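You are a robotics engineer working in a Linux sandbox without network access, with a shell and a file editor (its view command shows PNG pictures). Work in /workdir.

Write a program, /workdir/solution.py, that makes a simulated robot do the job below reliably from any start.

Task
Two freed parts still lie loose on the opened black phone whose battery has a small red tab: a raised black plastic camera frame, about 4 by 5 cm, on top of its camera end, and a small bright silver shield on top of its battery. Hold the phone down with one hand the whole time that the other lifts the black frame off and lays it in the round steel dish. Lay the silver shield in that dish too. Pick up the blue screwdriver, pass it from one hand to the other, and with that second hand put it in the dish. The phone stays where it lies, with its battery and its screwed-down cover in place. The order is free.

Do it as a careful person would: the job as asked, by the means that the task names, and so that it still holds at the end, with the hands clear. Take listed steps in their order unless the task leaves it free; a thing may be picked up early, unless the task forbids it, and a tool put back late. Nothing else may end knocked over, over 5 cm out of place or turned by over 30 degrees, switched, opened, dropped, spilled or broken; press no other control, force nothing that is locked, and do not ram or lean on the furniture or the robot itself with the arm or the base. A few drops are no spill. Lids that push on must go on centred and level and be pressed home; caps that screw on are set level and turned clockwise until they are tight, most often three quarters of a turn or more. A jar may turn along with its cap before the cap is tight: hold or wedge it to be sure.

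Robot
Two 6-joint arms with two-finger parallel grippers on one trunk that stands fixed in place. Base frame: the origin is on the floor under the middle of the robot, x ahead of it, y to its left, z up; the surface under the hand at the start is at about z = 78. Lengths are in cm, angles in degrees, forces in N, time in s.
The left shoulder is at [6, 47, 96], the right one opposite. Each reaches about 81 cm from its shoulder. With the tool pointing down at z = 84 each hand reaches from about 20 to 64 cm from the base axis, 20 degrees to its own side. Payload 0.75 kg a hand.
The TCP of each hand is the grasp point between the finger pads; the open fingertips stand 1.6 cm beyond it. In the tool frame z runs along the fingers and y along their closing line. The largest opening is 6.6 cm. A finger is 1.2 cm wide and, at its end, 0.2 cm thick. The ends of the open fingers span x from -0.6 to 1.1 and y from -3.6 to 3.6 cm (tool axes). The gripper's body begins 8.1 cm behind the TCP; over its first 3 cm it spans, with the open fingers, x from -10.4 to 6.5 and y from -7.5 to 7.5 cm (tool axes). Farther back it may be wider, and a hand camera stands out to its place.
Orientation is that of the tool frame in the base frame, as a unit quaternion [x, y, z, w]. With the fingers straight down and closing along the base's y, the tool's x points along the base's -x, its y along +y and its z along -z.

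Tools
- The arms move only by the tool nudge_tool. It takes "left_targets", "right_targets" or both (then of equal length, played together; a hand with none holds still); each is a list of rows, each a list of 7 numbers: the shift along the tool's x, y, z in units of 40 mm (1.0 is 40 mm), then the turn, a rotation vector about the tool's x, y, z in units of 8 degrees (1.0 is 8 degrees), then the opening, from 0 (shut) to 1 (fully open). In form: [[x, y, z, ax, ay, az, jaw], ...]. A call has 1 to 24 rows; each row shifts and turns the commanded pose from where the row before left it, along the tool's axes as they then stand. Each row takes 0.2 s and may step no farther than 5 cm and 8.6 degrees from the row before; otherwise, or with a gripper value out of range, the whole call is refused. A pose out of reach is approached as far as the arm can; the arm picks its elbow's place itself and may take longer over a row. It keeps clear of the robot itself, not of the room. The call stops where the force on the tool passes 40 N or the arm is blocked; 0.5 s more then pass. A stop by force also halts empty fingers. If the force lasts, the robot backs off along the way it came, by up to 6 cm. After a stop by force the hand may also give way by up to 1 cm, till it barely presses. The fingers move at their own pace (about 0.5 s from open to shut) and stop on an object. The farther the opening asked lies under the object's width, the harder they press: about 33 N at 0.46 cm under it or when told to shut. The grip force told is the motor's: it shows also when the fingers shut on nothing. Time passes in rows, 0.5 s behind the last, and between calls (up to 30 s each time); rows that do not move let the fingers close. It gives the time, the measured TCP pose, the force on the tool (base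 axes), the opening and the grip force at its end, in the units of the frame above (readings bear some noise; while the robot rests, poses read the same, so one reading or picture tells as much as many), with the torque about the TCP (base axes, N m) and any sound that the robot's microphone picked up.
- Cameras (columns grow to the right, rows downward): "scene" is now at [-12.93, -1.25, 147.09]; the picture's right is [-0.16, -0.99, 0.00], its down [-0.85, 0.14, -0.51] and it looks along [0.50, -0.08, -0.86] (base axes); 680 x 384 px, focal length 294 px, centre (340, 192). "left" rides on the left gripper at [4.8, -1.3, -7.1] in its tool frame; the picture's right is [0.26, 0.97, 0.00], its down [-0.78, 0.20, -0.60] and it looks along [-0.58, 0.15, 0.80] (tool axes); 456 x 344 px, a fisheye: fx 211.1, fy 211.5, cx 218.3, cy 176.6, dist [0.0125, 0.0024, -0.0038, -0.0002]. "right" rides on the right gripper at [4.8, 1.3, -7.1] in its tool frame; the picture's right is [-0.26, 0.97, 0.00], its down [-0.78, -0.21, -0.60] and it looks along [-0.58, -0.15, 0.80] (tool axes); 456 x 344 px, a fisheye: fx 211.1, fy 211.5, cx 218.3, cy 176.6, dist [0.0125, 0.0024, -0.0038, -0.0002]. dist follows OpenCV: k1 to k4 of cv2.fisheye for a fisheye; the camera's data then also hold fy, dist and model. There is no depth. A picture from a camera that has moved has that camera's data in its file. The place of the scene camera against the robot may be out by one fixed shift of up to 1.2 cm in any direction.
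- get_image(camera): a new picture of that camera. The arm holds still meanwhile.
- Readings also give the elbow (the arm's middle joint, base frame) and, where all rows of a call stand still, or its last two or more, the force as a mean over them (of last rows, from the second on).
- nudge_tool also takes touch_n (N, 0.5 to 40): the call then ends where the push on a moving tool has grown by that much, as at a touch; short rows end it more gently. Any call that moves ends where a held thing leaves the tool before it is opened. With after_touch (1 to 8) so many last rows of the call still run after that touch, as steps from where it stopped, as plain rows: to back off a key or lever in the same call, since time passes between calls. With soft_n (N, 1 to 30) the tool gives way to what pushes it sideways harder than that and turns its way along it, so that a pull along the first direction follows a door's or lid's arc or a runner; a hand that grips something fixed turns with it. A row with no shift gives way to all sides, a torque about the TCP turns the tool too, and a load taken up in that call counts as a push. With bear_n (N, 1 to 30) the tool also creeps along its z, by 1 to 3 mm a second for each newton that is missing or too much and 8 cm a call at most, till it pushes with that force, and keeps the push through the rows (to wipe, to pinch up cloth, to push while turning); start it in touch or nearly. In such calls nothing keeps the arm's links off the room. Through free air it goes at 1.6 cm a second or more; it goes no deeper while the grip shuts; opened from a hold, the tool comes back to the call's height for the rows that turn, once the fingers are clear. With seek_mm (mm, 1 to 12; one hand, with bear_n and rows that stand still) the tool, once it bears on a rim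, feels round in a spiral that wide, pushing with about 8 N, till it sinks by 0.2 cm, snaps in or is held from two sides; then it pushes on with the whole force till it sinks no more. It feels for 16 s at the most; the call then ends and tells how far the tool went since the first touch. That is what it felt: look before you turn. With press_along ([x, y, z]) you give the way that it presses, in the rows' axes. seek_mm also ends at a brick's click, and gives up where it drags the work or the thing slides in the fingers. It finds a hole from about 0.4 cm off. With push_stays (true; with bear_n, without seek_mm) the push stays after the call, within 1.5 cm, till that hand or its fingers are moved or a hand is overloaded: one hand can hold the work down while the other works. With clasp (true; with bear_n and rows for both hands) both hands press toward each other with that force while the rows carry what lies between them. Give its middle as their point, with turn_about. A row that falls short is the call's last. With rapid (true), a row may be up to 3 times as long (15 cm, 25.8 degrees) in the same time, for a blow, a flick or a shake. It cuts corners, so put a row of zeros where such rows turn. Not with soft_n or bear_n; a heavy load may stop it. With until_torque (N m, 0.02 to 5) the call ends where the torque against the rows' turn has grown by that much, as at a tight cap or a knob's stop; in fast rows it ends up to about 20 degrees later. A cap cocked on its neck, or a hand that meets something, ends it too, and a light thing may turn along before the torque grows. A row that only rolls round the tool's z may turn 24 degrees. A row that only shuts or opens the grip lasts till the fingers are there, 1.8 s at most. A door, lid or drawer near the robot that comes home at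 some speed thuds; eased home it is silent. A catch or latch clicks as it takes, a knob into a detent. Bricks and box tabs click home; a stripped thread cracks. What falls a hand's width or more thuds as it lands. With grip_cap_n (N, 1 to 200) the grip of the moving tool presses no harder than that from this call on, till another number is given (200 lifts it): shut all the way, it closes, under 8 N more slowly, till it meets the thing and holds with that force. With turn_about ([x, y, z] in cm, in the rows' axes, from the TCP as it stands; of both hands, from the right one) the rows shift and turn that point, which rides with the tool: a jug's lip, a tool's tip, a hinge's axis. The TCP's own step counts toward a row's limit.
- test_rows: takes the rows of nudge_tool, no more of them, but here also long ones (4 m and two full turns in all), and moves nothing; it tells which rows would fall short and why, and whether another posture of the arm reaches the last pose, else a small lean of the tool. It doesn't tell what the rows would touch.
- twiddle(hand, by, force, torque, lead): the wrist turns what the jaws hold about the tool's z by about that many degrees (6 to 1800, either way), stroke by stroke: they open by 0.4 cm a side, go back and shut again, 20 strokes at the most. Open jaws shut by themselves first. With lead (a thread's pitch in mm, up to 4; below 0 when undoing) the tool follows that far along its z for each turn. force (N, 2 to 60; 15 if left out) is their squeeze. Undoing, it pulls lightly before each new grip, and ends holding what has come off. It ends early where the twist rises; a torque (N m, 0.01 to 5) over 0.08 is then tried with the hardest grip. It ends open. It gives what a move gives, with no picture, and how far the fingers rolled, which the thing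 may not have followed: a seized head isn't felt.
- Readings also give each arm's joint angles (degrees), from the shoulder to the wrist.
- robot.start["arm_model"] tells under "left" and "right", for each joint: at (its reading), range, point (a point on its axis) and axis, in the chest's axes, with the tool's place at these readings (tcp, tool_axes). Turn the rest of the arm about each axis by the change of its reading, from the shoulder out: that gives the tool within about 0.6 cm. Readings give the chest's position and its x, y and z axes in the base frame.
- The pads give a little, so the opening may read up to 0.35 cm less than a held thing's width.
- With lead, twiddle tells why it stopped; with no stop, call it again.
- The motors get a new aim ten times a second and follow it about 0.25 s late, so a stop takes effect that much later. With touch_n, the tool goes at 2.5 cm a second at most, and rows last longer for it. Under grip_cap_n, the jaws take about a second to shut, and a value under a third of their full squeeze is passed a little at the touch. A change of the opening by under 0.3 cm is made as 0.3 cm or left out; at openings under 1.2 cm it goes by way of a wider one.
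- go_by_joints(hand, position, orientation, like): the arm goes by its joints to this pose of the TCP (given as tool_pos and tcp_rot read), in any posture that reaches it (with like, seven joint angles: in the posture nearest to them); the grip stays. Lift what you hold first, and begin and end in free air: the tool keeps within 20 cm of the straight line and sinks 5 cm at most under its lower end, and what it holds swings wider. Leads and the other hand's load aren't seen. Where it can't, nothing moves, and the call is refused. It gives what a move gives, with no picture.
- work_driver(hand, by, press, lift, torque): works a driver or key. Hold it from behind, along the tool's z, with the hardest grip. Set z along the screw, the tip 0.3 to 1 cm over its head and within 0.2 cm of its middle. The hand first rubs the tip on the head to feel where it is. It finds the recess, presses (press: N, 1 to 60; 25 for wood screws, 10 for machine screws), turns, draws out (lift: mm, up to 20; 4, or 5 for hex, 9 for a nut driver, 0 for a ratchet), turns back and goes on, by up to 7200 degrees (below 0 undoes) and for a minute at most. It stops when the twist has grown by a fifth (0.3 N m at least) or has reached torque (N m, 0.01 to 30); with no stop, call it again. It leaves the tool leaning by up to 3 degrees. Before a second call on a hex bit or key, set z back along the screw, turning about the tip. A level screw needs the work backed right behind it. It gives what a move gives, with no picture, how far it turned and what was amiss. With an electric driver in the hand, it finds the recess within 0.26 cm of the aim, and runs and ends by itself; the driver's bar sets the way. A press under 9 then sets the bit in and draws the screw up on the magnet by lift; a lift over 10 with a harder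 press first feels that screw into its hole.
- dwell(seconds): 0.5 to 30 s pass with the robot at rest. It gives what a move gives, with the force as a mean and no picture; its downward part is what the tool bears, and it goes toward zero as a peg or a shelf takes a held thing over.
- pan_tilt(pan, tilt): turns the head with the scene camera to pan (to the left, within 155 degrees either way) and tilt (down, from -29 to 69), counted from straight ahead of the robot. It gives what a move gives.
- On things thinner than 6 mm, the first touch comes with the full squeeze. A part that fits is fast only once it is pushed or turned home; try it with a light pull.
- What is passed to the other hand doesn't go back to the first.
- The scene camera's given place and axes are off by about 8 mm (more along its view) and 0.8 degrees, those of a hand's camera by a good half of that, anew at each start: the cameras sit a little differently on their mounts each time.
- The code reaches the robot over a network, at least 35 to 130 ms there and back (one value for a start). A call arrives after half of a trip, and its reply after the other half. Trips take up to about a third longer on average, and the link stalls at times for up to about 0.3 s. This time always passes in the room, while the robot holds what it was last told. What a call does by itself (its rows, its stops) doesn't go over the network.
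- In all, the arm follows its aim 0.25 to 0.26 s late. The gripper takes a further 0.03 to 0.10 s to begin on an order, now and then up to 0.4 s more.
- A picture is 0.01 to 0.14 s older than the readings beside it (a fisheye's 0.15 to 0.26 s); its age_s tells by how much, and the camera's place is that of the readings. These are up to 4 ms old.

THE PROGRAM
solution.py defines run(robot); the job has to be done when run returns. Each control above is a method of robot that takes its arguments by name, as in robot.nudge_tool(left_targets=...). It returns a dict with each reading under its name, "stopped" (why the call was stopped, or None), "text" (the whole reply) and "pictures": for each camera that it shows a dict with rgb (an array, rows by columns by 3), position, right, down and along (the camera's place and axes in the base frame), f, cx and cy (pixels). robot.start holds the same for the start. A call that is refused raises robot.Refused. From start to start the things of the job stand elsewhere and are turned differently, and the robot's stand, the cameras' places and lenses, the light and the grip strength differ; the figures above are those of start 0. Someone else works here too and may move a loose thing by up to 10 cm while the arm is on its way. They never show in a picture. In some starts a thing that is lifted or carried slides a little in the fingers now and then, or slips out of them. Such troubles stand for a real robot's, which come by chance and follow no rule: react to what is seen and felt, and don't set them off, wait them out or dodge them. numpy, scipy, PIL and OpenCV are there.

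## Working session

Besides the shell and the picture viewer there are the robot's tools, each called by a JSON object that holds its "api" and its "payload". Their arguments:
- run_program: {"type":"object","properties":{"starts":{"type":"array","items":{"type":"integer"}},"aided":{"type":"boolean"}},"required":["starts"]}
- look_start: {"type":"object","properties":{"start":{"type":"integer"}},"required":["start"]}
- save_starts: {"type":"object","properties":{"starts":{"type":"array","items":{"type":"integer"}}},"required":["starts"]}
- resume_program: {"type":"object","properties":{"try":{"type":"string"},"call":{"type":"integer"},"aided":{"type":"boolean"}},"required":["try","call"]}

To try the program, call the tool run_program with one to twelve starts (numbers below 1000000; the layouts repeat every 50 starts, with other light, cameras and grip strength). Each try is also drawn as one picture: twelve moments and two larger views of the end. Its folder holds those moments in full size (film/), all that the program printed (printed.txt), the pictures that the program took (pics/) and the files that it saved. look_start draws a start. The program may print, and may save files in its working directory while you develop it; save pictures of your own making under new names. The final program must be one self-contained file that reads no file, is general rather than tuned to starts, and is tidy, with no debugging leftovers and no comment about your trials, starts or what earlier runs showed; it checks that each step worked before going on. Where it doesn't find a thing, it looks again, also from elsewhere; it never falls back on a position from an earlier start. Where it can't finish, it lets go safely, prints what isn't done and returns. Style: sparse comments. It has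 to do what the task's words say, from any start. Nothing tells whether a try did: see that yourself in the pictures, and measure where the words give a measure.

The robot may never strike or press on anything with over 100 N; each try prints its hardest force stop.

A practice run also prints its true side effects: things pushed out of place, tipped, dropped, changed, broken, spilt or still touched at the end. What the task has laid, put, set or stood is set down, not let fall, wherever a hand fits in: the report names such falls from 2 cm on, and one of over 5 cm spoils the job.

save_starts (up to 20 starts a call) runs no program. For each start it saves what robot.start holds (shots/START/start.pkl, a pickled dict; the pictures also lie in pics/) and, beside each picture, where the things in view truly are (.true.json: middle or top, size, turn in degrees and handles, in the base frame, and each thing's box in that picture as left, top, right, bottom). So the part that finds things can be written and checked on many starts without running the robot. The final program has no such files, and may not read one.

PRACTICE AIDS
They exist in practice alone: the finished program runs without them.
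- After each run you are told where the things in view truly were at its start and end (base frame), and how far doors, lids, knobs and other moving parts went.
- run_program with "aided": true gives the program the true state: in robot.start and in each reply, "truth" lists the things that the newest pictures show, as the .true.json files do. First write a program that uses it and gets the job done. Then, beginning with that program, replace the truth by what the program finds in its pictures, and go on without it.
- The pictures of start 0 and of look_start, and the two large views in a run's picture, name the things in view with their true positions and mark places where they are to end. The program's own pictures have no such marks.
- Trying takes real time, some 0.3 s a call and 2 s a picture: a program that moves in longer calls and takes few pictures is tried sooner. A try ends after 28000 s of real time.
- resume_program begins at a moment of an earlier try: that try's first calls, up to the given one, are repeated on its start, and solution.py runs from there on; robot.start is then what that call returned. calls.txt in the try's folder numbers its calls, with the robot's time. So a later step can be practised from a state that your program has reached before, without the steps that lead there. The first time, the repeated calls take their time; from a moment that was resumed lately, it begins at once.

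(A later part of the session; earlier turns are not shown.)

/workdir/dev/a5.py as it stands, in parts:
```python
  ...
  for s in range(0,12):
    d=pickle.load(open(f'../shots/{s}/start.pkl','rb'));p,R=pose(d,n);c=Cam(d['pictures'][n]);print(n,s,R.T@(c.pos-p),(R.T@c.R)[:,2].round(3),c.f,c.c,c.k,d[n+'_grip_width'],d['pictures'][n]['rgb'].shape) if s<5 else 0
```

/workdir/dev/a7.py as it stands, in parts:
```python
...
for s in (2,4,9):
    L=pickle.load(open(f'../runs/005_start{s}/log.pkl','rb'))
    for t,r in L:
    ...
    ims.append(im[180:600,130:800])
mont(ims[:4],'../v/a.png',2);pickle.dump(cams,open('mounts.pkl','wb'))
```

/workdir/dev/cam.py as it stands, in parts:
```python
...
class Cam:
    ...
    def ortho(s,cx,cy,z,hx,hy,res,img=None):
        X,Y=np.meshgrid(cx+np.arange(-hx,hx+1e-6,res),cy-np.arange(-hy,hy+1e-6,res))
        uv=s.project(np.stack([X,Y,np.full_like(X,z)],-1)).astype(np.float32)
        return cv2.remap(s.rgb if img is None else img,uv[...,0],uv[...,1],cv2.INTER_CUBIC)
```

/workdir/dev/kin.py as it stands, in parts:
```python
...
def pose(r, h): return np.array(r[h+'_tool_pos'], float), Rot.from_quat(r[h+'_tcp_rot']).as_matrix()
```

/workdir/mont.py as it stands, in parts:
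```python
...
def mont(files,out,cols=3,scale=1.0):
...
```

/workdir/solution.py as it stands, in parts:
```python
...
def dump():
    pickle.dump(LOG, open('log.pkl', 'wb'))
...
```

```bash
cd /workdir/dev; cat > a9.py <<'E'
from cam import *; from kin import *
V=pickle.load(open('V.pkl','rb'));M=pickle.load(open('mounts.pkl','rb'))
prev=None
for d in V:
    st=pickle.load(open(f"../shots/{d['s']}/start.pkl",'rb'))
    h=d['h'];r=d['r'];p,R=pose(r,h);c=Cam(r['pictures'][h]);m=M[d['s'],h];K=Kin(st['arm_model'][h])
    mp=R.T@(c.pos-p)+m[:3];mR=Rot.from_rotvec(m[3:]).as_matrix()@R.T@c.R
    Rt=d['c'].R@mR.T;pt=d['c'].pos+d['ph']-Rt@mp
    q=K.ik(p,R,np.array(r[h+'_joint angles'])[J])
    if d['s']!=4 : print(d['s'],h[0],'dq',K.ik(pt,Rt,q)-q,'moved',(q-prev).round(0) if prev is not None else '','mount',R.T@(c.pos-p))
    prev=q
E
python3 a9.py
```

```text
2 l dq [-1.27  3.11 -6.02  2.14  5.95  4.34] moved  mount [ 4.85 -1.36 -7.14]
2 l dq [-1.19  1.98 -4.05  1.97  4.7   4.37] moved [-2.  4.  1. -0. -5. -2.] mount [ 4.84 -1.37 -7.11]
2 l dq [-1.19  0.81 -1.85  1.94  3.12  4.34] moved [-0.  2.  4.  0. -6. -0.] mount [ 4.85 -1.36 -7.14]
2 l dq [-1.34  0.34 -0.95  2.37  2.08  3.99] moved [ -3.   6. -10.  -0.   5.  -4.] mount [ 4.82 -1.38 -7.15]
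2 l dq [-1.34  0.15 -0.65  2.41  2.32  3.66] moved [ 10. -10.  24. -15. -18.  17.] mount [ 4.82 -1.35 -7.14]
2 l dq [-1.49 -0.55  0.73  2.46  0.97  3.6 ] moved [ -7.   4. -16.  15.  16. -59.] mount [ 4.78 -1.35 -7.15]
2 l dq [-1.83 -0.92  1.47  3.06  0.46  3.05] moved [ -1.   2.  -3.   0.   1. -46.] mount [ 4.71 -1.32 -7.14]
2 l dq [-1.8  -0.77  1.31  3.95  0.21  2.23] moved [  3. -15.  35.  -8. -43.  48.] mount [ 4.73 -1.37 -7.13]
2 l dq [-1.14  1.85 -3.7   1.68  4.74  4.53] moved [  1.  10. -25.   7.  38.  75.] mount [ 4.88 -1.33 -7.15]
2 r dq [-0.64 -2.99  4.31  3.67 -4.28 -1.49] moved [ -1.  -3.  -8.   0.  12. -30.] mount [ 4.9   1.27 -7.06]
2 r dq [-0.15 -2.46  3.68  2.98 -3.98 -0.99] moved [-1.  5.  0. -0. -5. -1.] mount [ 4.9   1.28 -7.06]
2 r dq [ 0.09 -2.18  3.26  2.61 -3.74 -0.72] moved [-0.  3.  3.  0. -5.  0.] mount [ 4.91  1.26 -7.08]
2 r dq [ 0.01 -2.58  4.19  2.71 -4.12 -0.73] moved [ -3.   6. -10.  -0.   5.  -3.] mount [ 4.88  1.28 -7.1 ]
2 r dq [ 0.18 -1.64  2.17  2.51 -3.13 -0.2 ] moved [ 10. -10.  24. -16. -18.  17.] mount [ 4.85  1.26 -7.11]
2 r dq [-0.76 -3.9   6.67  4.15 -6.66 -2.17] moved [ -8.   4. -17.  15.  16. -59.] mount [ 4.89  1.35 -7.09]
2 r dq [-0.83 -3.64  6.27  4.06 -6.18 -2.14] moved [ -1.   2.  -3.   0.   2. -46.] mount [ 4.83  1.35 -7.09]
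2 r dq [-0.32 -1.93  3.38  3.54 -5.28 -1.58] moved [  3. -15.  36.  -7. -43.  48.] mount [ 4.88  1.33 -7.12]
2 r dq [ 0.13 -0.72  0.47  2.56 -1.39 -0.39] moved [  1.  10. -25.   7.  38.  75.] mount [ 4.87  1.22 -7.12]
9 l dq [ 0.09 -0.12  0.08  2.99 -1.41  8.15] moved [ -7. -23.  28.   1.  -5. -37.] mount [ 4.85 -1.22 -7.18]
9 l dq [-0.05 -0.6   0.96  3.02 -2.06  8.05] moved [-2.  5. -0. -0. -6. -2.] mount [ 4.89 -1.21 -7.14]
9 l dq [-0.08 -0.95  1.51  2.99 -2.52  8.02] moved [ 0.  3.  2. -0. -6.  0.] mount [ 4.84 -1.18 -7.12]
9 l dq [-0.22 -1.2   2.15  3.13 -2.96  7.85] moved [-4.  4. -7.  0.  3. -4.] mount [ 4.85 -1.19 -7.15]
9 l dq [-0.05 -0.7   1.1   3.17 -2.05  8.14] moved [ 11.  -8.  19. -17. -16.  20.] mount [ 4.88 -1.19 -7.13]
9 l dq [-0.59 -1.7   2.99  3.81 -4.04  7.02] moved [ -8.   3. -14.  16.  15. -62.] mount [ 4.93 -1.28 -7.15]
9 l dq [-0.82 -1.89  3.34  4.1  -4.51  6.58] moved [ -1.   1.  -2.   0.   1. -46.] mount [ 4.89 -1.35 -7.16]
9 l dq [-0.48 -1.23  2.2   3.29 -3.82  7.63] moved [  3. -13.  29.  -6. -40.  47.] mount [ 4.88 -1.29 -7.19]
9 l dq [ 0.12 -0.14  0.21  2.76 -1.37  8.39] moved [  1.   8. -22.   6.  36.  76.] mount [ 4.83 -1.17 -7.14]
9 r dq [ 0.29  3.1  -4.75 -2.75  4.12  1.12] moved [  5.  23. -57.   0.  34. -25.] mount [ 4.77  1.4  -7.22]
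9 r dq [ 0.47  1.35 -2.08 -3.04  2.1   1.28] moved [-2.  3.  3. -0. -7. -2.] mount [ 4.8   1.35 -7.08]
9 r dq [ 0.56  2.07 -3.54 -3.19  3.07  1.29] moved [-0.  1.  8.  0. -8. -0.] mount [ 4.79  1.34 -7.1 ]
9 r dq [ 0.43 -0.5   4.61 -2.85 -0.1   1.56] moved [ -2.   5. -16.  -0.   8.  -2.] mount [ 4.77  1.38 -7.21]
9 r dq [ 0.43  1.   -3.63 -3.08  1.81  0.88] moved [ 10. -15.  40. -15. -26.  14.] mount [ 4.77  1.39 -7.13]
9 r dq [ 0.26 -0.55  1.76 -2.4  -0.55  0.98] moved [ -7.   8. -23.  14.  19. -57.] mount [ 4.72  1.28 -7.11]
9 r dq [ 0.22 -0.38  1.44 -2.33  0.16  1.  ] moved [ -1.   3.  -7.   0.   4. -46.] mount [ 4.71  1.25 -7.11]
9 r dq [ 0.24  0.3   0.55 -2.57 -0.61  0.75] moved [  4. -22.  50. -10. -50.  49.] mount [ 4.81  1.33 -7.07]
9 r dq [ 0.54  2.93 -5.08 -3.44  4.58  1.23] moved [ -0.  14. -33.   9.  41.  74.] mount [ 4.81  1.39 -7.12]
```

```bash
cd /workdir/dev; cat > a10.py <<'E'
from cam import *; from kin import *
import sys; sys.path.append('..'); from mont import mont
for s,h in ((2,'left'),(4,'left'),(9,'left'),(2,'right')):
    L=pickle.load(open(f'../runs/005_start{s}/log.pkl','rb'));st=L[0][1];K=Kin(st['arm_model'][h]);qp=K.q0
    D=[]
    for tag,r in L[1:]:
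        if r['hand']!=h: continue
        qr=np.array(r[h+'_joint angles'])[J]
        p,R=pose(r,h); q=K.ik(p,R,qr); qc=K.ik(*r['cmd'][h],qr)
        D.append((q-qp,qc-q));qp=q
    m,e=map(np.array,zip(*D))
    print(s,h,' | '.join('%.2f±%.2f %.2f±%.2f'%(e[m[:,j]>.5,j].mean(),e[m[:,j]>.5,j].std(),e[m[:,j]<-.5,j].mean(),e[m[:,j]<-.5,j].std()) for j in range(6)))
for s in (0,1,7,29):
    d=pickle.load(open(f'../shots/{s}/start.pkl','rb'));print(d['arm_model']['left']['point'][:2],d['chest position'])
ims=[]
for s in (17,3,37):
    d=pickle.load(open(f'../shots/{s}/start.pkl','rb'));c=Cam(d['pictures']['scene']);o=c.ortho(40,5,78,40,40,.15)[...,::-1].copy()
    for x in range(0,81,10): cv2.putText(o,str(x),(int(x/.15),20),0,.4,(0,255,0),1);cv2.line(o,(int(x/.15),0),(int(x/.15),10),(0,255,0))
    ims.append(o)
mont(ims,'../v/a.png',3)
E
rm ../v/a.png; python3 a10.py
```

```text
2 left 0.05±0.19 -0.05±0.26 | 0.42±0.20 -1.06±0.66 | 0.81±0.24 -0.13±0.45 | -0.03±0.23 -0.24±0.18 | -0.09±0.37 -0.71±0.26 | 0.33±0.22 -0.00±0.19
4 left 0.01±0.13 -0.08±0.09 | 0.42±0.08 -0.72±0.98 | 0.39±0.15 -0.15±0.12 | 0.05±0.28 0.09±0.04 | -0.05±0.17 -0.39±0.15 | 0.07±0.08 -0.17±0.16
9 left 0.09±0.18 -0.04±0.15 | 0.50±0.13 -0.70±0.89 | 0.50±0.25 -0.51±0.14 | 0.00±0.26 -0.38±0.15 | 0.11±0.10 -0.33±0.11 | 0.44±0.21 0.03±0.13
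2 right 0.15±0.19 -0.14±0.12 | 0.25±0.23 -1.51±0.51 | 0.63±0.44 0.00±0.29 | 0.29±0.25 -0.08±0.20 | -0.21±0.19 -0.59±0.43 | 0.35±0.26 -0.38±0.12
[[6.0, 47.0, -4.81], [6.0, 47.0, 0.0]] [0.0, -0.01, 96.0]
[[6.0, 47.0, -4.8], [6.0, 47.0, 0.0]] [0.01, 0.0, 95.99]
[[6.0, 47.0, -4.8], [6.0, 47.0, 0.0]] [-0.0, -0.02, 96.0]
[[6.0, 47.0, -4.8], [6.0, 47.0, 0.0]] [0.01, 0.01, 95.99]
```

View /workdir/v/a.png

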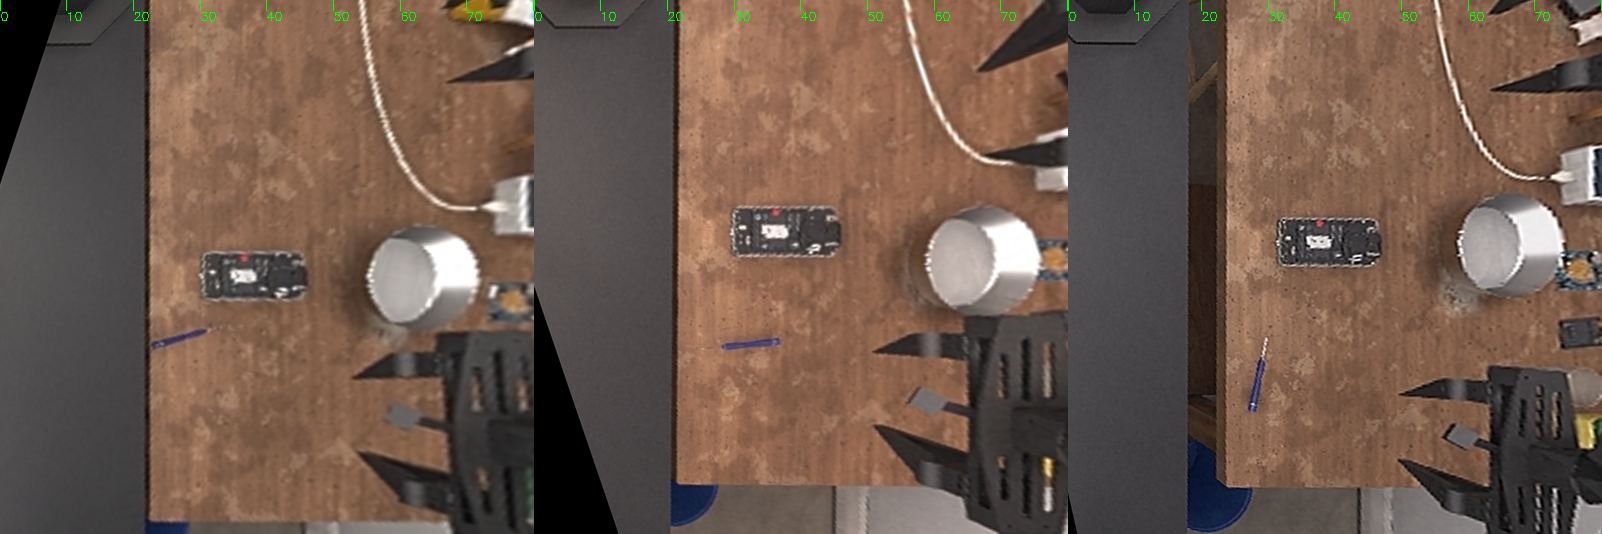

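```bash
mkdir -p /workdir/src; cd /workdir/src; cat > 00_base.py <<'E'
"""Clear the loose parts off the opened phone and hand the screwdriver over into the dish.

Lengths are in cm and angles in degrees. Poses are 4 x 4 matrices; the pose of a hand is
that of the middle of its fingertip edge, with the tool's axes.
"""
import itertools

import cv2
import numpy as np
from scipy.ndimage import map_coordinates
from scipy.optimize import least_squares
from scipy.spatial.transform import Rotation

TABLE = 78.0
UP = np.array([0.0, 0.0, 1.0])
MAX_OPENING = 6.6
TIP = np.array([0.27, 0.0, 1.6])
TIP_HALF_WIDTH = 0.48


class Trouble(Exception):
    """A step did not work out."""


# ---------------------------------------------------------------- geometry

def turn(axes, *angles):
    return Rotation.from_euler(axes, angles if len(axes) > 1 else angles[0], degrees=True).as_matrix()


def pose(place=(0, 0, 0), axes=np.eye(3)):
    matrix = np.eye(4)
    matrix[:3, :3], matrix[:3, 3] = axes, place
    return matrix


def apply(matrix, points):
    return np.asarray(points, float) @ matrix[:3, :3].T + matrix[:3, 3]


def shifted(matrix, offset):
    return pose(offset) @ matrix


def raised(matrix, height):
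    return shifted(matrix, UP * height)


def twist(a, b):
    """Rotation vector from the axes of pose a to those of b, in a's axes."""
    return Rotation.from_matrix(a[:3, :3].T @ b[:3, :3]).as_rotvec(degrees=True)


def gap(a, b):
    return np.linalg.norm(a[:3, 3] - b[:3, 3]), np.linalg.norm(twist(a, b))


def heading(vector):
    return np.degrees(np.arctan2(vector[1], vector[0]))


def unit(vector):
    return vector / np.linalg.norm(vector, axis=-1, keepdims=True)


def hand_axes(yaw=0.0, pitch=0.0, roll=0.0):
    """Fingers down, the camera behind; pitch swings the fingertips ahead, roll to the left."""
    return turn('ZXY', yaw, roll, 180 - pitch)


# ---------------------------------------------------------------- cameras

class View:
    """A picture with the pose of its camera (x right, y down, z ahead)."""

    def __init__(self, picture, camera=None, free=None):
        self.picture = picture
        self.rgb = np.asarray(picture['rgb'], np.float32) / 255
        self.focal = np.array([picture['f'], picture.get('fy', picture['f'])])
        self.centre = np.array([picture['cx'], picture['cy']])
        self.fisheye = picture['dist'] if picture.get('model') == 'fisheye' else None
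        if camera is None:
            axes = np.array([picture['right'], picture['down'], picture['along']]).T
            camera = pose(picture['position'], Rotation.from_matrix(axes).as_matrix())
        self.camera = camera
        self.free = np.ones(self.rgb.shape[:2], np.float32) if free is None else free

    def stretch(self, angle):
        return np.polyval([*self.fisheye[::-1], 1], angle ** 2)

    def project(self, points, camera=None):
        q = apply(np.linalg.inv(self.camera if camera is None else camera), points)
        if self.fisheye is None:
            return q[..., :2] / np.maximum(q[..., 2:], 1e-3) * self.focal + self.centre
        radius = np.hypot(q[..., 0], q[..., 1]) + 1e-9
        angle = np.minimum(np.arctan2(radius, q[..., 2]), 1.5)
        return q[..., :2] * (angle * self.stretch(angle) / radius)[..., None] * self.focal + self.centre

    def rays(self, pixels):
        m = (np.asarray(pixels, float) - self.centre) / self.focal
        radius = np.linalg.norm(m, axis=-1, keepdims=True) + 1e-9
        angle = np.arctan(radius) if self.fisheye is None else radius
        if self.fisheye is not None:
            for _ in range(5):
                angle = radius / self.stretch(angle)
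        return np.concatenate([m * np.sin(angle) / radius, np.cos(angle)], -1) @ self.camera[:3, :3].T

    def on_level(self, pixels, z):
        rays, eye = self.rays(pixels), self.camera[:3, 3]
        return eye + rays * (z - eye[2]) / np.minimum(rays[..., 2:], -1e-3)

    def sample(self, points, camera=None):
        """Colours at a grid of points, and whether each is in free view."""
        u, v = np.moveaxis(self.project(points, camera).astype(np.float32), -1, 0)
        return cv2.remap(self.rgb, u, v, cv2.INTER_LINEAR), cv2.remap(self.free, u, v, cv2.INTER_LINEAR)


def plane_grid(half_x, half_y, cell):
    x, y = np.meshgrid(np.arange(-half_x, half_x + 1e-6, cell), np.arange(-half_y, half_y + 1e-6, cell))
    return np.stack([x, y, np.zeros_like(x)], -1)


def blur(image, sigma):
    return cv2.GaussianBlur(image.astype(np.float32), (0, 0), sigma)


def find_edges(image, pixels, normals, reach):
    """The steepest rise in brightness along each normal, and its height."""
    steps = np.arange(-reach - 1, reach + 1.01, 0.25)
    line = pixels[:, None] + normals[:, None] * steps[:, None]
    values = map_coordinates(image, [line[..., 1], line[..., 0]], order=1, mode='nearest')
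    rise = values[:, 8:] - values[:, :-8]
    best = np.clip(rise.argmax(1), 1, rise.shape[1] - 2)
    before, peak, after = (rise[np.arange(len(rise)), best + k] for k in (-1, 0, 1))
    fraction = np.clip(0.5 * (before - after) / np.minimum(before - 2 * peak + after, -1e-9), -1, 1)
    return pixels + normals * (steps[best + 4] + 0.25 * fraction)[:, None], peak


E
cat > 10_fingers.py <<'E'
# ---------------------------------------------------------------- the fingers in the hand camera

# One finger, shut, in the tool's frame: its outline at the tip, and two convex parts.
FINGER_EDGES = [((1.48, 1.79, -2.0), (0.75, 0.24, 1.6), 14),
                ((0.75, 0.0, 1.6), (-0.2, 0.0, 1.62), 4),
                ((-0.2, 0.0, 1.62), (-2.27, 0.57, -4.0), 14)]
FINGER_PARTS = [[(0.75, 0, 1.6), (-0.2, 0, 1.6), (0.75, 0.25, 1.6), (-0.2, 0.25, 1.6),
                 (1.9, 0.4, -3.9), (1.9, 2.6, -3.9), (-2.8, 0.7, -5.3), (-2.8, 2.0, -5.3)],
                [(1.9, 0.4, -3.7), (1.9, 2.6, -3.7), (2.7, 0.4, -4.4), (2.7, 2.6, -4.4),
                 (2.7, 0.4, -5.5), (2.7, 2.6, -5.5), (2.0, 0.6, -7.5), (2.0, 2.6, -7.5),
                 (-2.8, 0.7, -5.3), (-2.8, 0.7, -7.5)]]
LENS_ANGLE = 1.08


def finger_points(points, opening, side):
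    return (np.asarray(points, float) + [0, opening / 2, 0]) * [1, side, 1] - TIP


def free_of_fingers(view, mount, opening):
    """Mask of the pixels that show neither a finger nor the lens's rim."""
    hidden = np.zeros(view.rgb.shape[:2], np.uint8)
    share = np.linspace(0, 1, 6)[:, None, None, None]
    for side, part in itertools.product((1, -1), FINGER_PARTS):
        corners = finger_points(part, opening, side)
        points = (corners[:, None] * share + corners[None] * (1 - share)).reshape(-1, 3)
        cv2.fillConvexPoly(hidden, cv2.convexHull(view.project(points, mount).astype(np.int32)), 1)
    hidden = cv2.dilate(hidden, np.ones((7, 7), np.uint8))
    rows, columns = np.indices(hidden.shape)
    hidden[np.hypot(columns - view.centre[0], rows - view.centre[1]) > LENS_ANGLE * view.focal[0]] = 1
    return (1 - hidden).astype(np.float32)


def finger_outline(view, mount, opening):
    pixels, normals = [], []
    for side, (start, end, count) in itertools.product((1, -1), FINGER_EDGES):
        share = np.linspace(0, 1, count + 2)[1:-1, None]
        a, b = (view.project(finger_points(start + s * np.subtract(end, start), opening, side), mount)
                for s in (share, share + 0.01))
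        pixels.append(a)
        normals.append(unit(b - a) @ [[0, side], [-side, 0]])
    return np.concatenate(pixels), np.concatenate(normals)


def fit_mount(view, mount, opening):
    """The camera's true pose on the hand, from the outline of the open fingers; None if unclear."""
    def moved(x):
        return pose(mount[:3, 3] + x[:3], Rotation.from_rotvec(x[3:]).as_matrix() @ mount[:3, :3])

    red = blur(view.rgb[..., 0], 0.7)
    x = np.zeros(6)
    for reach in (22, 10, 4):
        edges, height = find_edges(red, *finger_outline(view, moved(x), opening), reach)
        clear = height > 0.06

        def misfit(x):
            pixels, normals = finger_outline(view, moved(x), opening)
            return np.r_[((edges - pixels) * normals).sum(1) * clear, x[:3], 150 * x[3:]]

        fit = least_squares(misfit, x, loss='cauchy', f_scale=reach / 10)
        x = fit.x
    agree = clear & (np.abs(fit.fun[:-6]) < 0.8)
    return moved(x) if agree.mean() > 0.8 and np.linalg.norm(x[:3]) < 1.5 else None


E
cat > 20_phone.py <<'E'
# ---------------------------------------------------------------- the phone

# The phone's frame lies in the middle of its top face, with x toward the camera end.
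PHONE_TOP = TABLE + 0.7
PHONE_SHAPE = (0, 0, 7.33, 3.59, 0.9)
FRAME_SEAT = (4.93, -0.52)
FRAME_SHAPE = (0, 0, 2.85, 2.0, 0.8)
SHIELD_SEAT = (-1.44, -0.02)
SHIELD_SHAPE = (0, 0, 1.81, 0.9, 0)
# Brightness, then middle, half sizes and corner radius, in the order of painting.
PHONE_PATCHES = [
    (0.80, *PHONE_SHAPE), (0.29, 0, 0, 7.15, 3.36, 0.75), (0.45, -7.3, -0.03, 0.2, 0.44, 0),
    (0.16, -0.92, 0, 3.92, 3.33, 0), (0.29, -0.92, 0, 3.72, 3.05, 0.2),
    (0.88, -6.03, 0.55, 0.44, 0.26, 0), (0.58, -5.28, -1.3, 0.22, 0.57, 0),
    (0.55, -3.92, 2.1, 0.39, 0.38, 0), (0.36, -1.05, 0.05, 1.12, 2.5, 0),
    (0.55, -1.26, 2.72, 0.43, 0.38, 0), (0.48, 0.7, 1.48, 0.19, 1.08, 0),
    (0.45, 1.87, 1.33, 0.2, 1.23, 0), (0.78, 1.5, -1.91, 0.4, 0.21, 0),
    (0.75, 6.43, 1.8, 0.56, 0.53, 0.2), (0.18, 6.48, 1.78, 0.27, 0.27, 0.27),
    (0.80, 4.1, -2.5, 0.85, 0.25, 0.2), (0.60, 3.87, 1.93, 0.1, 0.1, 0.1),
    *[(0.82, x, y, 0.16, 0.16, 0.16) for x, y in ((3.63, 3.08), (5.22, 3.08), (3.6, -3.1), (6.55, -3.1))],
    *[(value, -2.85, y, r, r, r) for y in (2.12, 1.07, -1.02, -2.08) for value, r in ((0.55, 0.37), (0.33, 0.28))]]
PHONE_TRACK = [(-6.5, 3.25), (-6.5, 1.35), (-6.95, 1.03), (-6.95, -0.02),
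               (-6.27, -0.57), (-6.27, -1.8), (-6.82, -1.92), (-6.82, -3.25)]


def outside(points, x, y, half_x, half_y, radius):
    """Signed distance from a rounded rectangle."""
    a, b = np.abs(points[..., 0] - x) - half_x + radius, np.abs(points[..., 1] - y) - half_y + radius
    return np.hypot(np.maximum(a, 0), np.maximum(b, 0)) + np.minimum(np.maximum(a, b), 0) - radius


def draw_phone(points, cell, loose_parts=False):
    image = np.full(points.shape[:2], 0.52)
    patches = PHONE_PATCHES
    if loose_parts:
        patches = patches + [(0.26, *FRAME_SEAT, *FRAME_SHAPE[2:]), (0.85, *SHIELD_SEAT, *SHIELD_SHAPE[2:])]
    for value, *shape in patches:
        image += (value - image) * np.clip(0.5 - outside(points, *shape) / cell, 0, 1)
    track = np.full(image.shape, np.inf)
    for a, b in zip(np.array(PHONE_TRACK), np.array(PHONE_TRACK[1:])):
        along = np.clip((points[..., :2] - a) @ (b - a) / ((b - a) @ (b - a)), 0, 1)
        track = np.minimum(track, np.linalg.norm(points[..., :2] - a - along[..., None] * (b - a), axis=-1))
    return (image + 0.025 / cell * np.clip(1 - track / cell, 0, 1)).astype(np.float32)


def correlate(image, seen, template):
    """Normalised correlation over the seen pixels only."""
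    def total(a, b):
        return cv2.matchTemplate(a.astype(np.float32), b.astype(np.float32), cv2.TM_CCORR)

    ones = np.ones_like(template)
    count = total(seen, ones) + 1e-3
    mean_i, mean_t = total(image * seen, ones) / count, total(seen, template) / count
    spread_i = total(image ** 2 * seen, ones) / count - mean_i ** 2
    spread_t = total(seen, template ** 2) / count - mean_t ** 2
    score = (total(image * seen, template) / count - mean_i * mean_t) / np.sqrt(np.maximum(spread_i * spread_t, 1e-6))
    return score * np.minimum(1, count / (0.4 * template.size))


def search_phone(view, guess, reach, yaws):
    """The phone's rough pose near a guess, and the quality of the match."""
    cell = 0.25
    template = blur(draw_phone(plane_grid(8, 4.5, cell), cell, True), 1)
    best = (guess, -1)
    for yaw in yaws:
        frame = guess @ pose(axes=turn('z', yaw))
        colour, seen = view.sample(apply(frame, plane_grid(8 + reach, 4.5 + reach, cell)))
        score = correlate(blur(colour.mean(2), 0.8), seen, template)
        _, value, _, (i, j) = cv2.minMaxLoc(score)
        if value > best[1]:
            best = (frame @ pose((i * cell - reach, j * cell - reach, 0)), value)
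    return best


def align_phone(view, phone):
    """The camera's pose against the phone, fitted to its fixed markings, and the fit's quality."""
    camera = np.linalg.inv(phone) @ view.camera
    quality = 0
    for cell, sigma, hold in ((0.1, 0.4, 10), (0.1, 0.2, 1), (0.05, 0.09, 0.1)):
        points = plane_grid(7.8, 4.1, cell)
        model = draw_phone(points, cell)
        fixed = ((outside(points, *PHONE_SHAPE) < max(0.1, sigma))
                 & (outside(points, *FRAME_SEAT, *FRAME_SHAPE[2:]) > 0.3)
                 & (outside(points, *SHIELD_SEAT, *SHIELD_SHAPE[2:]) > 0.25))
        for _ in range(15):
            colour, seen = view.sample(points, camera)
            seen = seen * fixed
            near, wide = (blur(seen, s / cell) + 1e-4 for s in (sigma, 4 * sigma + 0.2))
            use = (seen > 0.5) & (near > 0.6)
            if use.sum() * cell ** 2 < 12:
                return camera, 0
            a, b = (blur(image * seen, sigma / cell) / near - blur(image * seen, (4 * sigma + 0.2) / cell) / wide
                    for image in (colour.mean(2), model))
            quality = np.corrcoef(a[use], b[use])[0, 1]
            a *= b[use].std() / (a[use].std() * max(quality, 0.5) + 1e-6)
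            gy, gx = (g[use] for g in np.gradient((a + b) / 2, cell))
            ray = points[use] - camera[:3, 3]
            slope = np.stack([gx, gy, -(gx * ray[:, 0] + gy * ray[:, 1]) / ray[:, 2]], 1)
            jacobian = np.hstack([slope, np.cross(points[use], slope)])
            error = (a - b)[use]
            weighted = jacobian.T / (1 + error ** 2 / (4 * np.mean(error ** 2)))
            normal = weighted @ jacobian
            damping = hold * 0.01 * np.trace(normal[:2, :2]) * np.diag([0, 0, 0.005, 1, 1, 0.1])
            step = np.linalg.lstsq(normal + damping, weighted @ error, rcond=None)[0]
            camera = pose(step[:3], Rotation.from_rotvec(step[3:]).as_matrix()) @ camera
            if np.abs(step[:3]).max() < 0.003 and np.abs(step[3:]).max() < 4e-4:
                break
    return camera, quality


E
cd ../dev; cat > load.py <<'E'
import glob,pickle,sys
def code(upto='99'):
    return ''.join(open(f).read() for f in sorted(glob.glob('/workdir/src/*.py')) if f.split('/')[-1][:2]<=upto)
exec(code(),globals())
np.set_printoptions(precision=2, suppress=True, linewidth=200)
sys.path.append('/workdir'); from mont import mont
def rd(r,h): return pose(r[h+'_tool_pos'],Rotation.from_quat(r[h+'_tcp_rot']).as_matrix())@pose(TIP)
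def shot(s): return pickle.load(open(f'/workdir/shots/{s}/start.pkl','rb'))
def truth(s):
    import json; T={}
    for c in ('scene','left','right'):
        for t in json.load(open(f'/workdir/shots/{s}/pics/000_{c}.true.json'))['things']: T[t['name']]=t
    return T
def u8(a): return (np.clip(a,0,1)*255).astype(np.uint8)[...,::-1].copy() if a.ndim==3 else cv2.cvtColor((np.clip(a,0,1)*255).astype(np.uint8),cv2.COLOR_GRAY2BGR)
E
cat > b1.py <<'E'
from load import *
import time
from cam import Cam
for s in range(0,40,1):
    d=shot(s);out=[]
    for h in ('left','right'):
        v=View(d['pictures'][h]);m0=np.linalg.inv(rd(d,h))@v.camera
        m=fit_mount(v,m0,d[h+'_grip_width'])
        out.append('None' if m is None else f'{m[:3,3]-m0[:3,3]} {gap(m,m0)[1]:.2f}')
    v=View(d['pictures']['scene']);t=time.time()
    ph,q=search_phone(v,pose((40,3,PHONE_TOP)),22,range(-180,180,6))
    print(s,*out,ph[:3,3]-truth(s)['opened phone']['centre'],round(heading(ph[:3,0])),round(q,2),round(time.time()-t,1))
V=pickle.load(open('V.pkl','rb'));E=[]
for d in V:
    r=d['r'];h=d['h'];v=View(r['pictures'][h]);m=np.linalg.inv(rd(r,h))@v.camera;m=fit_mount(v,m,6.6) if 0 else m
    v.free=d['v'];t=time.time()
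    ph,q0=search_phone(v,pose(d['ph']),4,range(-12,13,4));c,q=align_phone(v,ph)
    E.append([*(c[:3,3]-d['c'].pos),*Rotation.from_matrix(c[:3,:3]@d['c'].R.T).as_rotvec(degrees=True),q0,q,time.time()-t])
E=np.array(E);print(E.mean(0),E.std(0),E.min(0),E.max(0),sep='\n')
E
python3 b1.py
```

```text
0 [-0.28 -0.11 -0.1 ] 0.46 [-0.09  0.7   0.38] 0.08 [0.25 0.   0.3 ] 0 0.85 0.3
1 [-0.06  0.23  0.36] 0.70 [0.11 0.13 0.41] 0.32 [ 0.75 -0.75  0.3 ] 0 0.85 0.3
2 [ 0.06  0.49 -0.07] 0.35 [-0.08 -0.18  0.12] 0.47 [-0.5  0.   0.3] 0 0.84 0.3
3 [-0.22 -0.29  0.41] 0.51 [-0.16  0.34 -0.4 ] 0.21 [1.   0.25 0.3 ] 0 0.85 0.3
4 [-0.15 -0.25  0.05] 0.26 [ 0.41 -0.02 -0.27] 0.61 [-0.25  1.5   0.3 ] 0 0.86 0.3
5 [ 0.19  0.4  -0.75] 0.31 [ 0.26 -0.   -0.78] 0.41 [1.25 0.75 0.3 ] 0 0.85 0.3
6 [ 0.38 -0.06 -0.57] 0.20 [-0.38  0.04  0.09] 0.55 [0.75 0.75 0.3 ] 0 0.86 0.3
7 [-0.61 -0.23  0.32] 0.50 [-0.41 -0.26 -0.29] 0.07 [-0.5   2.25  0.3 ] 0 0.86 0.3
8 [-0.35  0.01  0.8 ] 0.22 [ 0.68  0.21 -0.3 ] 0.23 [3.   1.75 0.3 ] 0 0.84 0.3
9 [ 0.09 -0.   -0.27] 0.34 [ 0.03 -0.31  0.12] 0.28 [-1.    0.75  0.3 ] 0 0.83 0.3
10 [ 0.23  0.09 -0.45] 0.21 [-0.28  0.33 -0.42] 0.29 [ 2.75 -0.25  0.3 ] 0 0.83 0.3
11 [-0.37 -0.01  0.24] 0.86 [-0.9  -0.02  0.25] 0.80 [-2.   0.   0.3] 0 0.85 0.3
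12 [-0.03 -0.05 -0.09] 0.75 [-0.22  0.14 -0.7 ] 0.41 [2.   0.75 0.3 ] 0 0.85 0.3
13 [-0.09  0.36  0.55] 0.68 [-0.33 -0.    0.21] 0.26 [1.5 1.  0.3] 0 0.85 0.3
14 [-0.8   0.51  0.1 ] 0.14 [-0.37  0.23  0.17] 0.06 [ 1.25 -0.75  0.3 ] 0 0.84 0.3
15 [ 0.11  0.11 -0.29] 0.46 [-0.25 -0.21  0.09] 0.43 [2.   0.25 0.3 ] 0 0.85 0.3
16 [-0.6  -0.01 -0.02] 0.51 [0.04 0.13 0.59] 0.16 [-1.75 -1.5   0.3 ] 0 0.84 0.3
17 [ 0.04 -0.37 -0.84] 0.47 [-0.4   0.44 -0.02] 0.68 [ 1.5  -1.25  0.3 ] 0 0.83 0.3
18 [-0.14 -0.58 -0.05] 0.34 [-0.21  0.14  0.29] 0.48 [1.   0.25 0.3 ] 0 0.84 0.3
19 [ 0.28 -0.41  0.12] 0.29 [-0.36 -0.07 -0.21] 0.31 [1.75 0.   0.3 ] 0 0.84 0.3
20 [-0.78  0.03  0.47] 0.29 [-0.36 -0.06 -0.17] 0.33 [0.25 0.   0.3 ] 0 0.86 0.3
21 [-0.03 -0.42  0.43] 0.12 [-0.7   0.14  0.25] 0.27 [1.75 0.25 0.3 ] 0 0.85 0.3
22 [ 0.71 -0.12 -0.98] 0.97 [-0.62  0.02  0.71] 0.30 [-0.25  0.5   0.3 ] 0 0.85 0.3
23 [ 0.28 -0.18 -0.38] 0.15 [-0.6   0.17 -0.01] 0.19 [-1.    0.25  0.3 ] 0 0.85 0.3
24 [ 0.32 -0.03  0.25] 0.05 [-0.55 -0.24 -0.07] 0.59 [1.5 1.5 0.3] 0 0.85 0.3
25 [ 0.45 -0.21 -0.81] 0.16 [-0.34 -0.17  0.55] 0.40 [2.5 0.  0.3] 0 0.84 0.3
26 None [ 0.4   0.06 -0.79] 0.10 [0.25 1.25 0.3 ] 0 0.84 0.3
27 [ 0.24  0.04 -0.59] 0.08 [ 0.05 -0.65 -0.62] 0.07 [ 0.25 -0.75  0.3 ] 0 0.87 0.3
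28 [ 0.61 -0.15 -0.68] 0.13 [-0.23 -0.23  0.18] 0.41 [0.   1.75 0.3 ] 0 0.84 0.3
29 [0.14 0.01 0.01] 0.66 [ 0.34  0.01 -0.25] 0.58 [0.5 1.5 0.3] 0 0.86 0.3
30 [-0.74  0.03  0.29] 0.44 [ 0.12  0.01 -0.2 ] 0.70 [1.25 0.25 0.3 ] 0 0.85 0.3
31 [ 0.28  0.22 -0.25] 0.61 [-0.17  0.07 -0.21] 0.44 [ 0.  -1.   0.3] 0 0.85 0.3
32 [ 0.35 -0.17  0.01] 0.38 None [-0.5 -1.   0.3] 0 0.87 0.3
33 [-0.3  -0.07  0.73] 0.19 [-0.01 -0.17  0.61] 0.76 [-1.   2.   0.3] 0 0.85 0.3
34 [-0.04  0.    0.21] 0.08 [-0.37  0.22  0.19] 0.34 [0.75 0.75 0.3 ] 0 0.86 0.3
35 [ 0.31  0.19 -0.48] 0.23 [-0.84 -0.18  0.48] 0.27 [0.5  0.25 0.3 ] 0 0.87 0.3
36 [-0.16 -0.48 -0.62] 0.63 [-0.2  -0.12 -0.2 ] 0.07 [ 0.75 -0.75  0.3 ] 0 0.85 0.3
37 [ 0.2  -0.21 -0.07] 0.29 [-0.59  0.23  0.58] 0.57 [-2.5  -1.25  0.3 ] 0 0.87 0.3
38 [-0.16  0.27 -0.24] 1.12 [ 0.51  0.08 -0.58] 0.27 [ 0.75 -1.5   0.3 ] 0 0.85 0.3
39 [ 0.41 -0.53 -0.87] 0.18 [ 0.56 -0.1  -0.64] 0.83 [ 0.25 -0.25  0.3 ] 0 0.84 0.3
[-0.03  0.02  0.01 -0.05 -0.14 -0.01  0.86  0.94  0.13]
[0.05 0.11 0.03 0.37 0.18 0.07 0.04 0.01 0.01]
[-0.18 -0.21 -0.07 -0.81 -0.65 -0.21  0.67  0.91  0.11]
[0.04 0.31 0.11 0.83 0.12 0.15 0.93 0.96 0.16]
```

```bash
cd /workdir/src; cat > 30_arm.py <<'E'
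# ---------------------------------------------------------------- the arms

class Arm:
    """One arm. Its readings are off, so it keeps a correction that the hand camera updates."""

    def __init__(self, robot, name):
        self.robot, self.name = robot, name
        self.side = 1 if name == 'left' else -1
        model = robot.start['arm_model'][name]
        shoulder, elbow, wrist, tcp = np.array([*(model['point'][i] for i in (1, 3, 5)), model['tcp']])
        self.shoulder = shoulder + robot.start['chest position']
        self.upper, self.fore = np.linalg.norm(elbow - shoulder), np.linalg.norm(wrist - elbow)
        self.wrist = -TIP - UP * np.linalg.norm(tcp - wrist)
        self.slip, self.skew = np.zeros(3), np.eye(3)
        # How far each joint stays behind its command, going down and going up.
        self.lag = np.array([[-0.15, -1.3, -0.3, -0.2, -0.3, -0.2], [0.15, 0.5, 0.55, 0.2, 0.3, 0.2]])
        self.note(robot.start)
        self.command = self.reading
        self.jaw = MAX_OPENING
        self.mount = np.linalg.inv(self.reading) @ View(robot.start['pictures'][name]).camera

    def note(self, reply):
        axes = Rotation.from_quat(reply[self.name + '_tcp_rot']).as_matrix()
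        self.reading = pose(reply[self.name + '_tool_pos'], axes) @ pose(TIP)
        self.opening = reply[self.name + '_grip_width']
        self.squeeze = reply[self.name + '_grasp_force']
        self.force = np.array(reply.get(self.name + '_mean force', reply[self.name + '_wrist_force']))

    @property
    def pose(self):
        return pose(self.reading[:3, 3] + self.slip, self.skew @ self.reading[:3, :3])

    @property
    def place(self):
        return self.pose[:3, 3]

    def as_read(self, target):
        return pose(target[:3, 3] - self.slip, self.skew.T @ target[:3, :3])

    def correct(self, true_pose):
        self.slip = true_pose[:3, 3] - self.reading[:3, 3]
        self.skew = true_pose[:3, :3] @ self.reading[:3, :3].T

    def joints(self, hand):
        """Waist, upper arm from upright, elbow, and the wrist's roll, bend and roll."""
        x, y, z = apply(hand, self.wrist) - self.shoulder
        out = np.hypot(x, y)
        span = min(np.hypot(out, z), self.upper + self.fore - 1e-6)
        a, b = self.upper, self.fore
        at_shoulder, at_elbow = np.degrees(np.arccos([(a * a + span * span - b * b) / (2 * a * span),
                                                      (span * span - a * a - b * b) / (2 * a * b)]))
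        waist, lean = heading((x, y)), heading((z, out)) - at_shoulder
        m = turn('ZY', waist, lean + at_elbow - 90).T @ hand[:3, :3] @ turn('y', -90)
        return np.array([waist, lean, at_elbow, heading((-m[2, 0], m[1, 0])),
                         np.degrees(np.arccos(np.clip(m[0, 0], -1, 1))), heading((m[0, 2], m[0, 1]))])

    def hand_at(self, joints):
        waist, lean, elbow = joints[:3]
        forearm = turn('ZY', waist, lean + elbow - 90)
        axes = forearm @ turn('XYX', *joints[3:]) @ turn('y', 90)
        wrist = self.shoulder + self.upper * turn('ZY', waist, lean)[:, 2] + self.fore * forearm[:, 0]
        return pose(wrist - axes @ self.wrist, axes)

    def strain(self, target):
        """0 where the arm holds the pose at ease, 1 and more at its limits."""
        _, lean, elbow, roll, bend, spin = self.joints(self.as_read(target))
        return max(0, (lean - 66) / 12, (50 - elbow) / 32, (elbow - 140) / 20, (abs(roll) - 70) / 60,
                   (35 - bend) / 23, (bend - 105) / 15, (abs(spin) - 145) / 22)

    def path(self, start, end, step):
        """Straight for the fingertips, while the hand turns as its joints would turn it."""
        first, last = self.joints(start), self.joints(end)
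        length, angle = gap(start, end)
        count = int(np.ceil(max(length / step, angle / 6, np.abs(last - first).max() / 6, 1)))
        return [pose(start[:3, 3] + (end[:3, 3] - start[:3, 3]) * share,
                     self.hand_at(first + (last - first) * share)[:3, :3])
                for share in np.arange(1, count) / count] + [end]

    def commands(self, path):
        """Poses to command so that the joints, for all their friction, follow the path."""
        anchor = self.joints(self.reading)
        lead = self.joints(self.command) - anchor
        way = np.zeros(6, int)
        result = []
        for point in path:
            joints = self.joints(point)
            moving = np.abs(joints - anchor) > 0.06
            way[moving] = np.sign(joints - anchor)[moving]
            lead[moving] = np.where(way > 0, self.lag[1], self.lag[0])[moving]
            anchor[moving] = joints[moving]
            result.append(self.hand_at(joints + lead) @ np.linalg.inv(self.hand_at(joints)) @ point)
        return result, way

    def play(self, commands, rest=0, **options):
        """Run the commanded poses. Returns False if the arm did not get through them."""
        poses = [self.command]
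        for goal in commands:
            start = poses[-1]
            length, angle = gap(start, goal)
            count = int(np.ceil(max(length / 4.4, angle / 8.2, 1)))
            poses += [pose(start[:3, 3] + (goal[:3, 3] - start[:3, 3]) * k / count,
                           start[:3, :3] @ Rotation.from_rotvec(twist(start, goal) * k / count, True).as_matrix())
                      for k in range(1, count + 1)]
        poses += poses[-1:] * rest
        for first in range(0, len(poses) - 1, 24):
            part = poses[first:first + 25]
            tools = [p @ pose(-TIP) for p in part]
            rows = [[*(np.linalg.inv(a) @ b)[:3, 3] / 4, *twist(a, b) / 8, self.jaw / MAX_OPENING]
                    for a, b in zip(tools, tools[1:])]
            reply = self.robot.nudge_tool(**{self.name + '_targets': np.round(rows, 5).tolist()}, **options)
            self.note(reply)
            self.command = part[-1]
            if reply['stopped'] or 'as far as the arm can' in reply['text']:
                say('stopped', self.name, reply['stopped'], reply['text'].split('\n')[-8:-3] if not reply['stopped'] else '')  # DEBUG
                self.command = self.reading
                return False
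        return True

    def move(self, *targets, step=2.5, rest=2, free=True):
        """Through the targets, to the last one. In free air it learns the joints' lag."""
        path = [self.reading]
        for target in targets:
            path += self.path(path[-1], self.as_read(target), step)
        before = self.joints(self.reading)
        commands, way = self.commands(path[1:])
        done = self.play(commands, rest)
        after = self.joints(self.reading)
        if done and free and rest:
            lag = np.clip(self.joints(self.command) - after, -2.5, 2.5)
            for j in np.flatnonzero((after - before) * way > 0.15):
                self.lag[int(way[j] > 0), j] += 0.7 * (lag[j] - self.lag[int(way[j] > 0), j])
        say('move', self.name, 'to', targets[-1][:3, 3], 'off', self.place - targets[-1][:3, 3], round(gap(self.pose, targets[-1])[1], 1), 'F', self.force, 'w', self.opening)  # DEBUG
        return done

    def settle(self, target, within=0.15):
        for _ in range(4):
            length, angle = gap(self.pose, target)
            if length < within and angle < 5 * within:
                return
            self.move(target, step=1.0)

    def set_jaw(self, opening, rest=2, **options):
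        self.jaw = float(np.clip(opening, 0, MAX_OPENING))
        self.play([], 1 + rest, **options)

    def look(self):
        self.note(self.robot.dwell(seconds=0.5))
        view = View(self.robot.get_image(camera=self.name)['pictures'][self.name], self.pose @ self.mount)
        view.free = free_of_fingers(view, self.mount, self.opening)
        keep(self.name, view, self)  # DEBUG
        return view


E
cat > ../dev/debug.py <<'E'
import pickle
np.set_printoptions(precision=2, suppress=True, linewidth=250)
LOGF = []
KEPT = []
def say(*a):
    LOGF.append(' '.join(str(x) for x in a))
def keep(tag, view, arm=None):
    KEPT.append(dict(tag=tag, picture=view.picture, camera=view.camera, line=len(LOGF), **({} if arm is None else dict(reading=arm.reading, pose=arm.pose, mount=arm.mount, opening=arm.opening))))
    say('pic', len(KEPT) - 1, tag)
class Spy:
    def __init__(s, robot): s.r = robot; s.n = 0; s.truth = {}; s.up(robot.start)
    def up(s, r):
        for t in r.get('truth') or []: s.truth[t['name']] = t
    def __getattr__(s, k):
        f = getattr(s.r, k)
        if k in ('start', 'Refused'): return f
        def g(**a):
            r = f(**a); s.n += 1; s.up(r); s.last = r
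            ex = [l for l in r['text'].split('\n') if not l.startswith(('left_', 'right_', 'time', 'chest', 'head pan', 'taken', 'left joints', 'right joints', 'truth'))]
            if ex: say('   [call %d]' % s.n, k, ' / '.join(ex)[:300])
            return r
        return g
_run = run
def run(robot):
    global SPY
    SPY = Spy(robot)
    global say
    def say(*a): LOGF.append('%3d ' % SPY.n + ' '.join(str(x) for x in a))
    try:
        _run(SPY)
    finally:
        open('log.txt', 'w').write('\n'.join(LOGF) + '\n')
        pickle.dump(KEPT, open('kept.pkl', 'wb'))
E
cat > ../build.sh <<'E'
#!/bin/bash
# build.sh [experiment.py] : debug build;  build.sh final : without debugging lines
cd /workdir
if [ "$1" = final ]; then cat src/*.py | grep -v '# DEBUG$' > solution.py
else cat src/*.py $1 dev/debug.py > solution.py; fi
python3 -m py_compile solution.py
E
chmod +x ../build.sh
cat > ../dev/e4.py <<'E'
def fix(arm, phone):
    view = arm.look()
    rough, q0 = search_phone(view, phone, 4, range(-12, 13, 4))
    cam, q = align_phone(view, rough)
    old = arm.pose
    arm.correct(phone @ cam @ np.linalg.inv(arm.mount))
    say('fix', round(q0,2), round(q,2), 'shift', arm.place - old[:3,3], twist(old, arm.pose), 'at', apply(np.linalg.inv(phone), arm.place), 'tilt', np.degrees(arm.pose[2,:2]))
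def run(robot):
    L, R = Arm(robot, 'left'), Arm(robot, 'right')
    for a in (L, R):
        a.mount = fit_mount(View(robot.start['pictures'][a.name]), a.mount, a.opening)
        say(a.joints(a.reading), robot.start[a.name+'_joint angles'], gap(a.hand_at(a.joints(a.reading)), a.reading))
    phone = pose([*robot.truth['opened phone']['centre'][:2], PHONE_TOP])
    R.move(pose((28, -28, 100), hand_axes()))
    goal = phone @ pose((*SHIELD_SEAT, 0), hand_axes())
    L.move(raised(goal, 6))
    fix(L, phone)
    L.jaw = 3.0
    L.move(raised(goal, 2.5)); fix(L, phone)
    L.move(raised(goal, 1.0), step=1); fix(L, phone)
    L.settle(raised(goal, 1.0)); fix(L, phone)
    for d in (0.3, 0, -.3, -.6, -1):
        L.move(raised(goal, d), step=.3, free=False); fix(L, phone)
    L.set_jaw(0, grip_cap_n=8, rest=6); say('shut', L.opening, L.squeeze); fix(L, phone)
    L.move(raised(goal, 3), step=.5, free=False); fix(L, phone); say(L.opening, L.squeeze)
    L.move(raised(goal, 8)); fix(L, phone); say(L.opening, L.squeeze)
E
../build.sh dev/e4.py
```

```text
(no output)
```

{"api": "run_program", "payload": {"starts": [0], "aided": true}}

```text
start 0: the program ran to its end; ended at 41 s after 37 calls; force stops 0; side effects: steel shield is still touched; picture: runs/006_start0/film.png
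truly, at the start (base frame, cm): opened phone middle [36.0, 10.0, 78.4], turned -90.0 degrees; camera frame middle [40.9, 9.5, 78.9], turned -90.0 degrees; steel parts dish middle [53.9, 0.9, 80.1], turned -1.0 degrees; shield can middle [34.5, 10.0, 78.8], turned -90.0 degrees; blue screwdriver middle [36.1, -3.0, 78.5], turned 166.0 degrees; phone battery middle [35.1, 10.0, 78.5], turned -90.0 degrees; board cover middle [41.1, 10.0, 78.6], turned -90.0 degrees
truly, at the end (base frame, cm): opened phone middle [36.3, 9.6, 78.4], turned -90.0 degrees; camera frame middle [41.2, 9.1, 78.9], turned -90.0 degrees; steel parts dish middle [53.9, 0.9, 80.1], turned -1.0 degrees; shield can middle [34.6, 9.7, 86.7], turned -90.0 degrees; blue screwdriver middle [36.1, -3.0, 78.5], turned 166.0 degrees; phone battery middle [35.4, 9.6, 78.5], turned -90.0 degrees; board cover middle [41.4, 9.6, 78.6], turned -90.0 degrees; usb plug middle [71.1, 20.0, 79.1], turned -90.0 degrees; customer's board middle [75.0, 6.0, 78.1], turned -90.0 degrees; charger switch middle [74.8, 20.0, 82.0], turned to -9.0 degrees (shut -9.0, open 9.0); small plastic cup middle [70.5, -11.0, 80.0], turned -90.0 degrees; customer's battery middle [75.0, -3.5, 78.2], turned -84.0 degrees; bench charger middle [77.1, 20.0, 79.8], turned -90.0 degrees
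truly, parts that move: charger switch turns from -9 (shut) to 9 (open) degrees: -9 at the start, -9 to -9 on the way, -9 at the end
```

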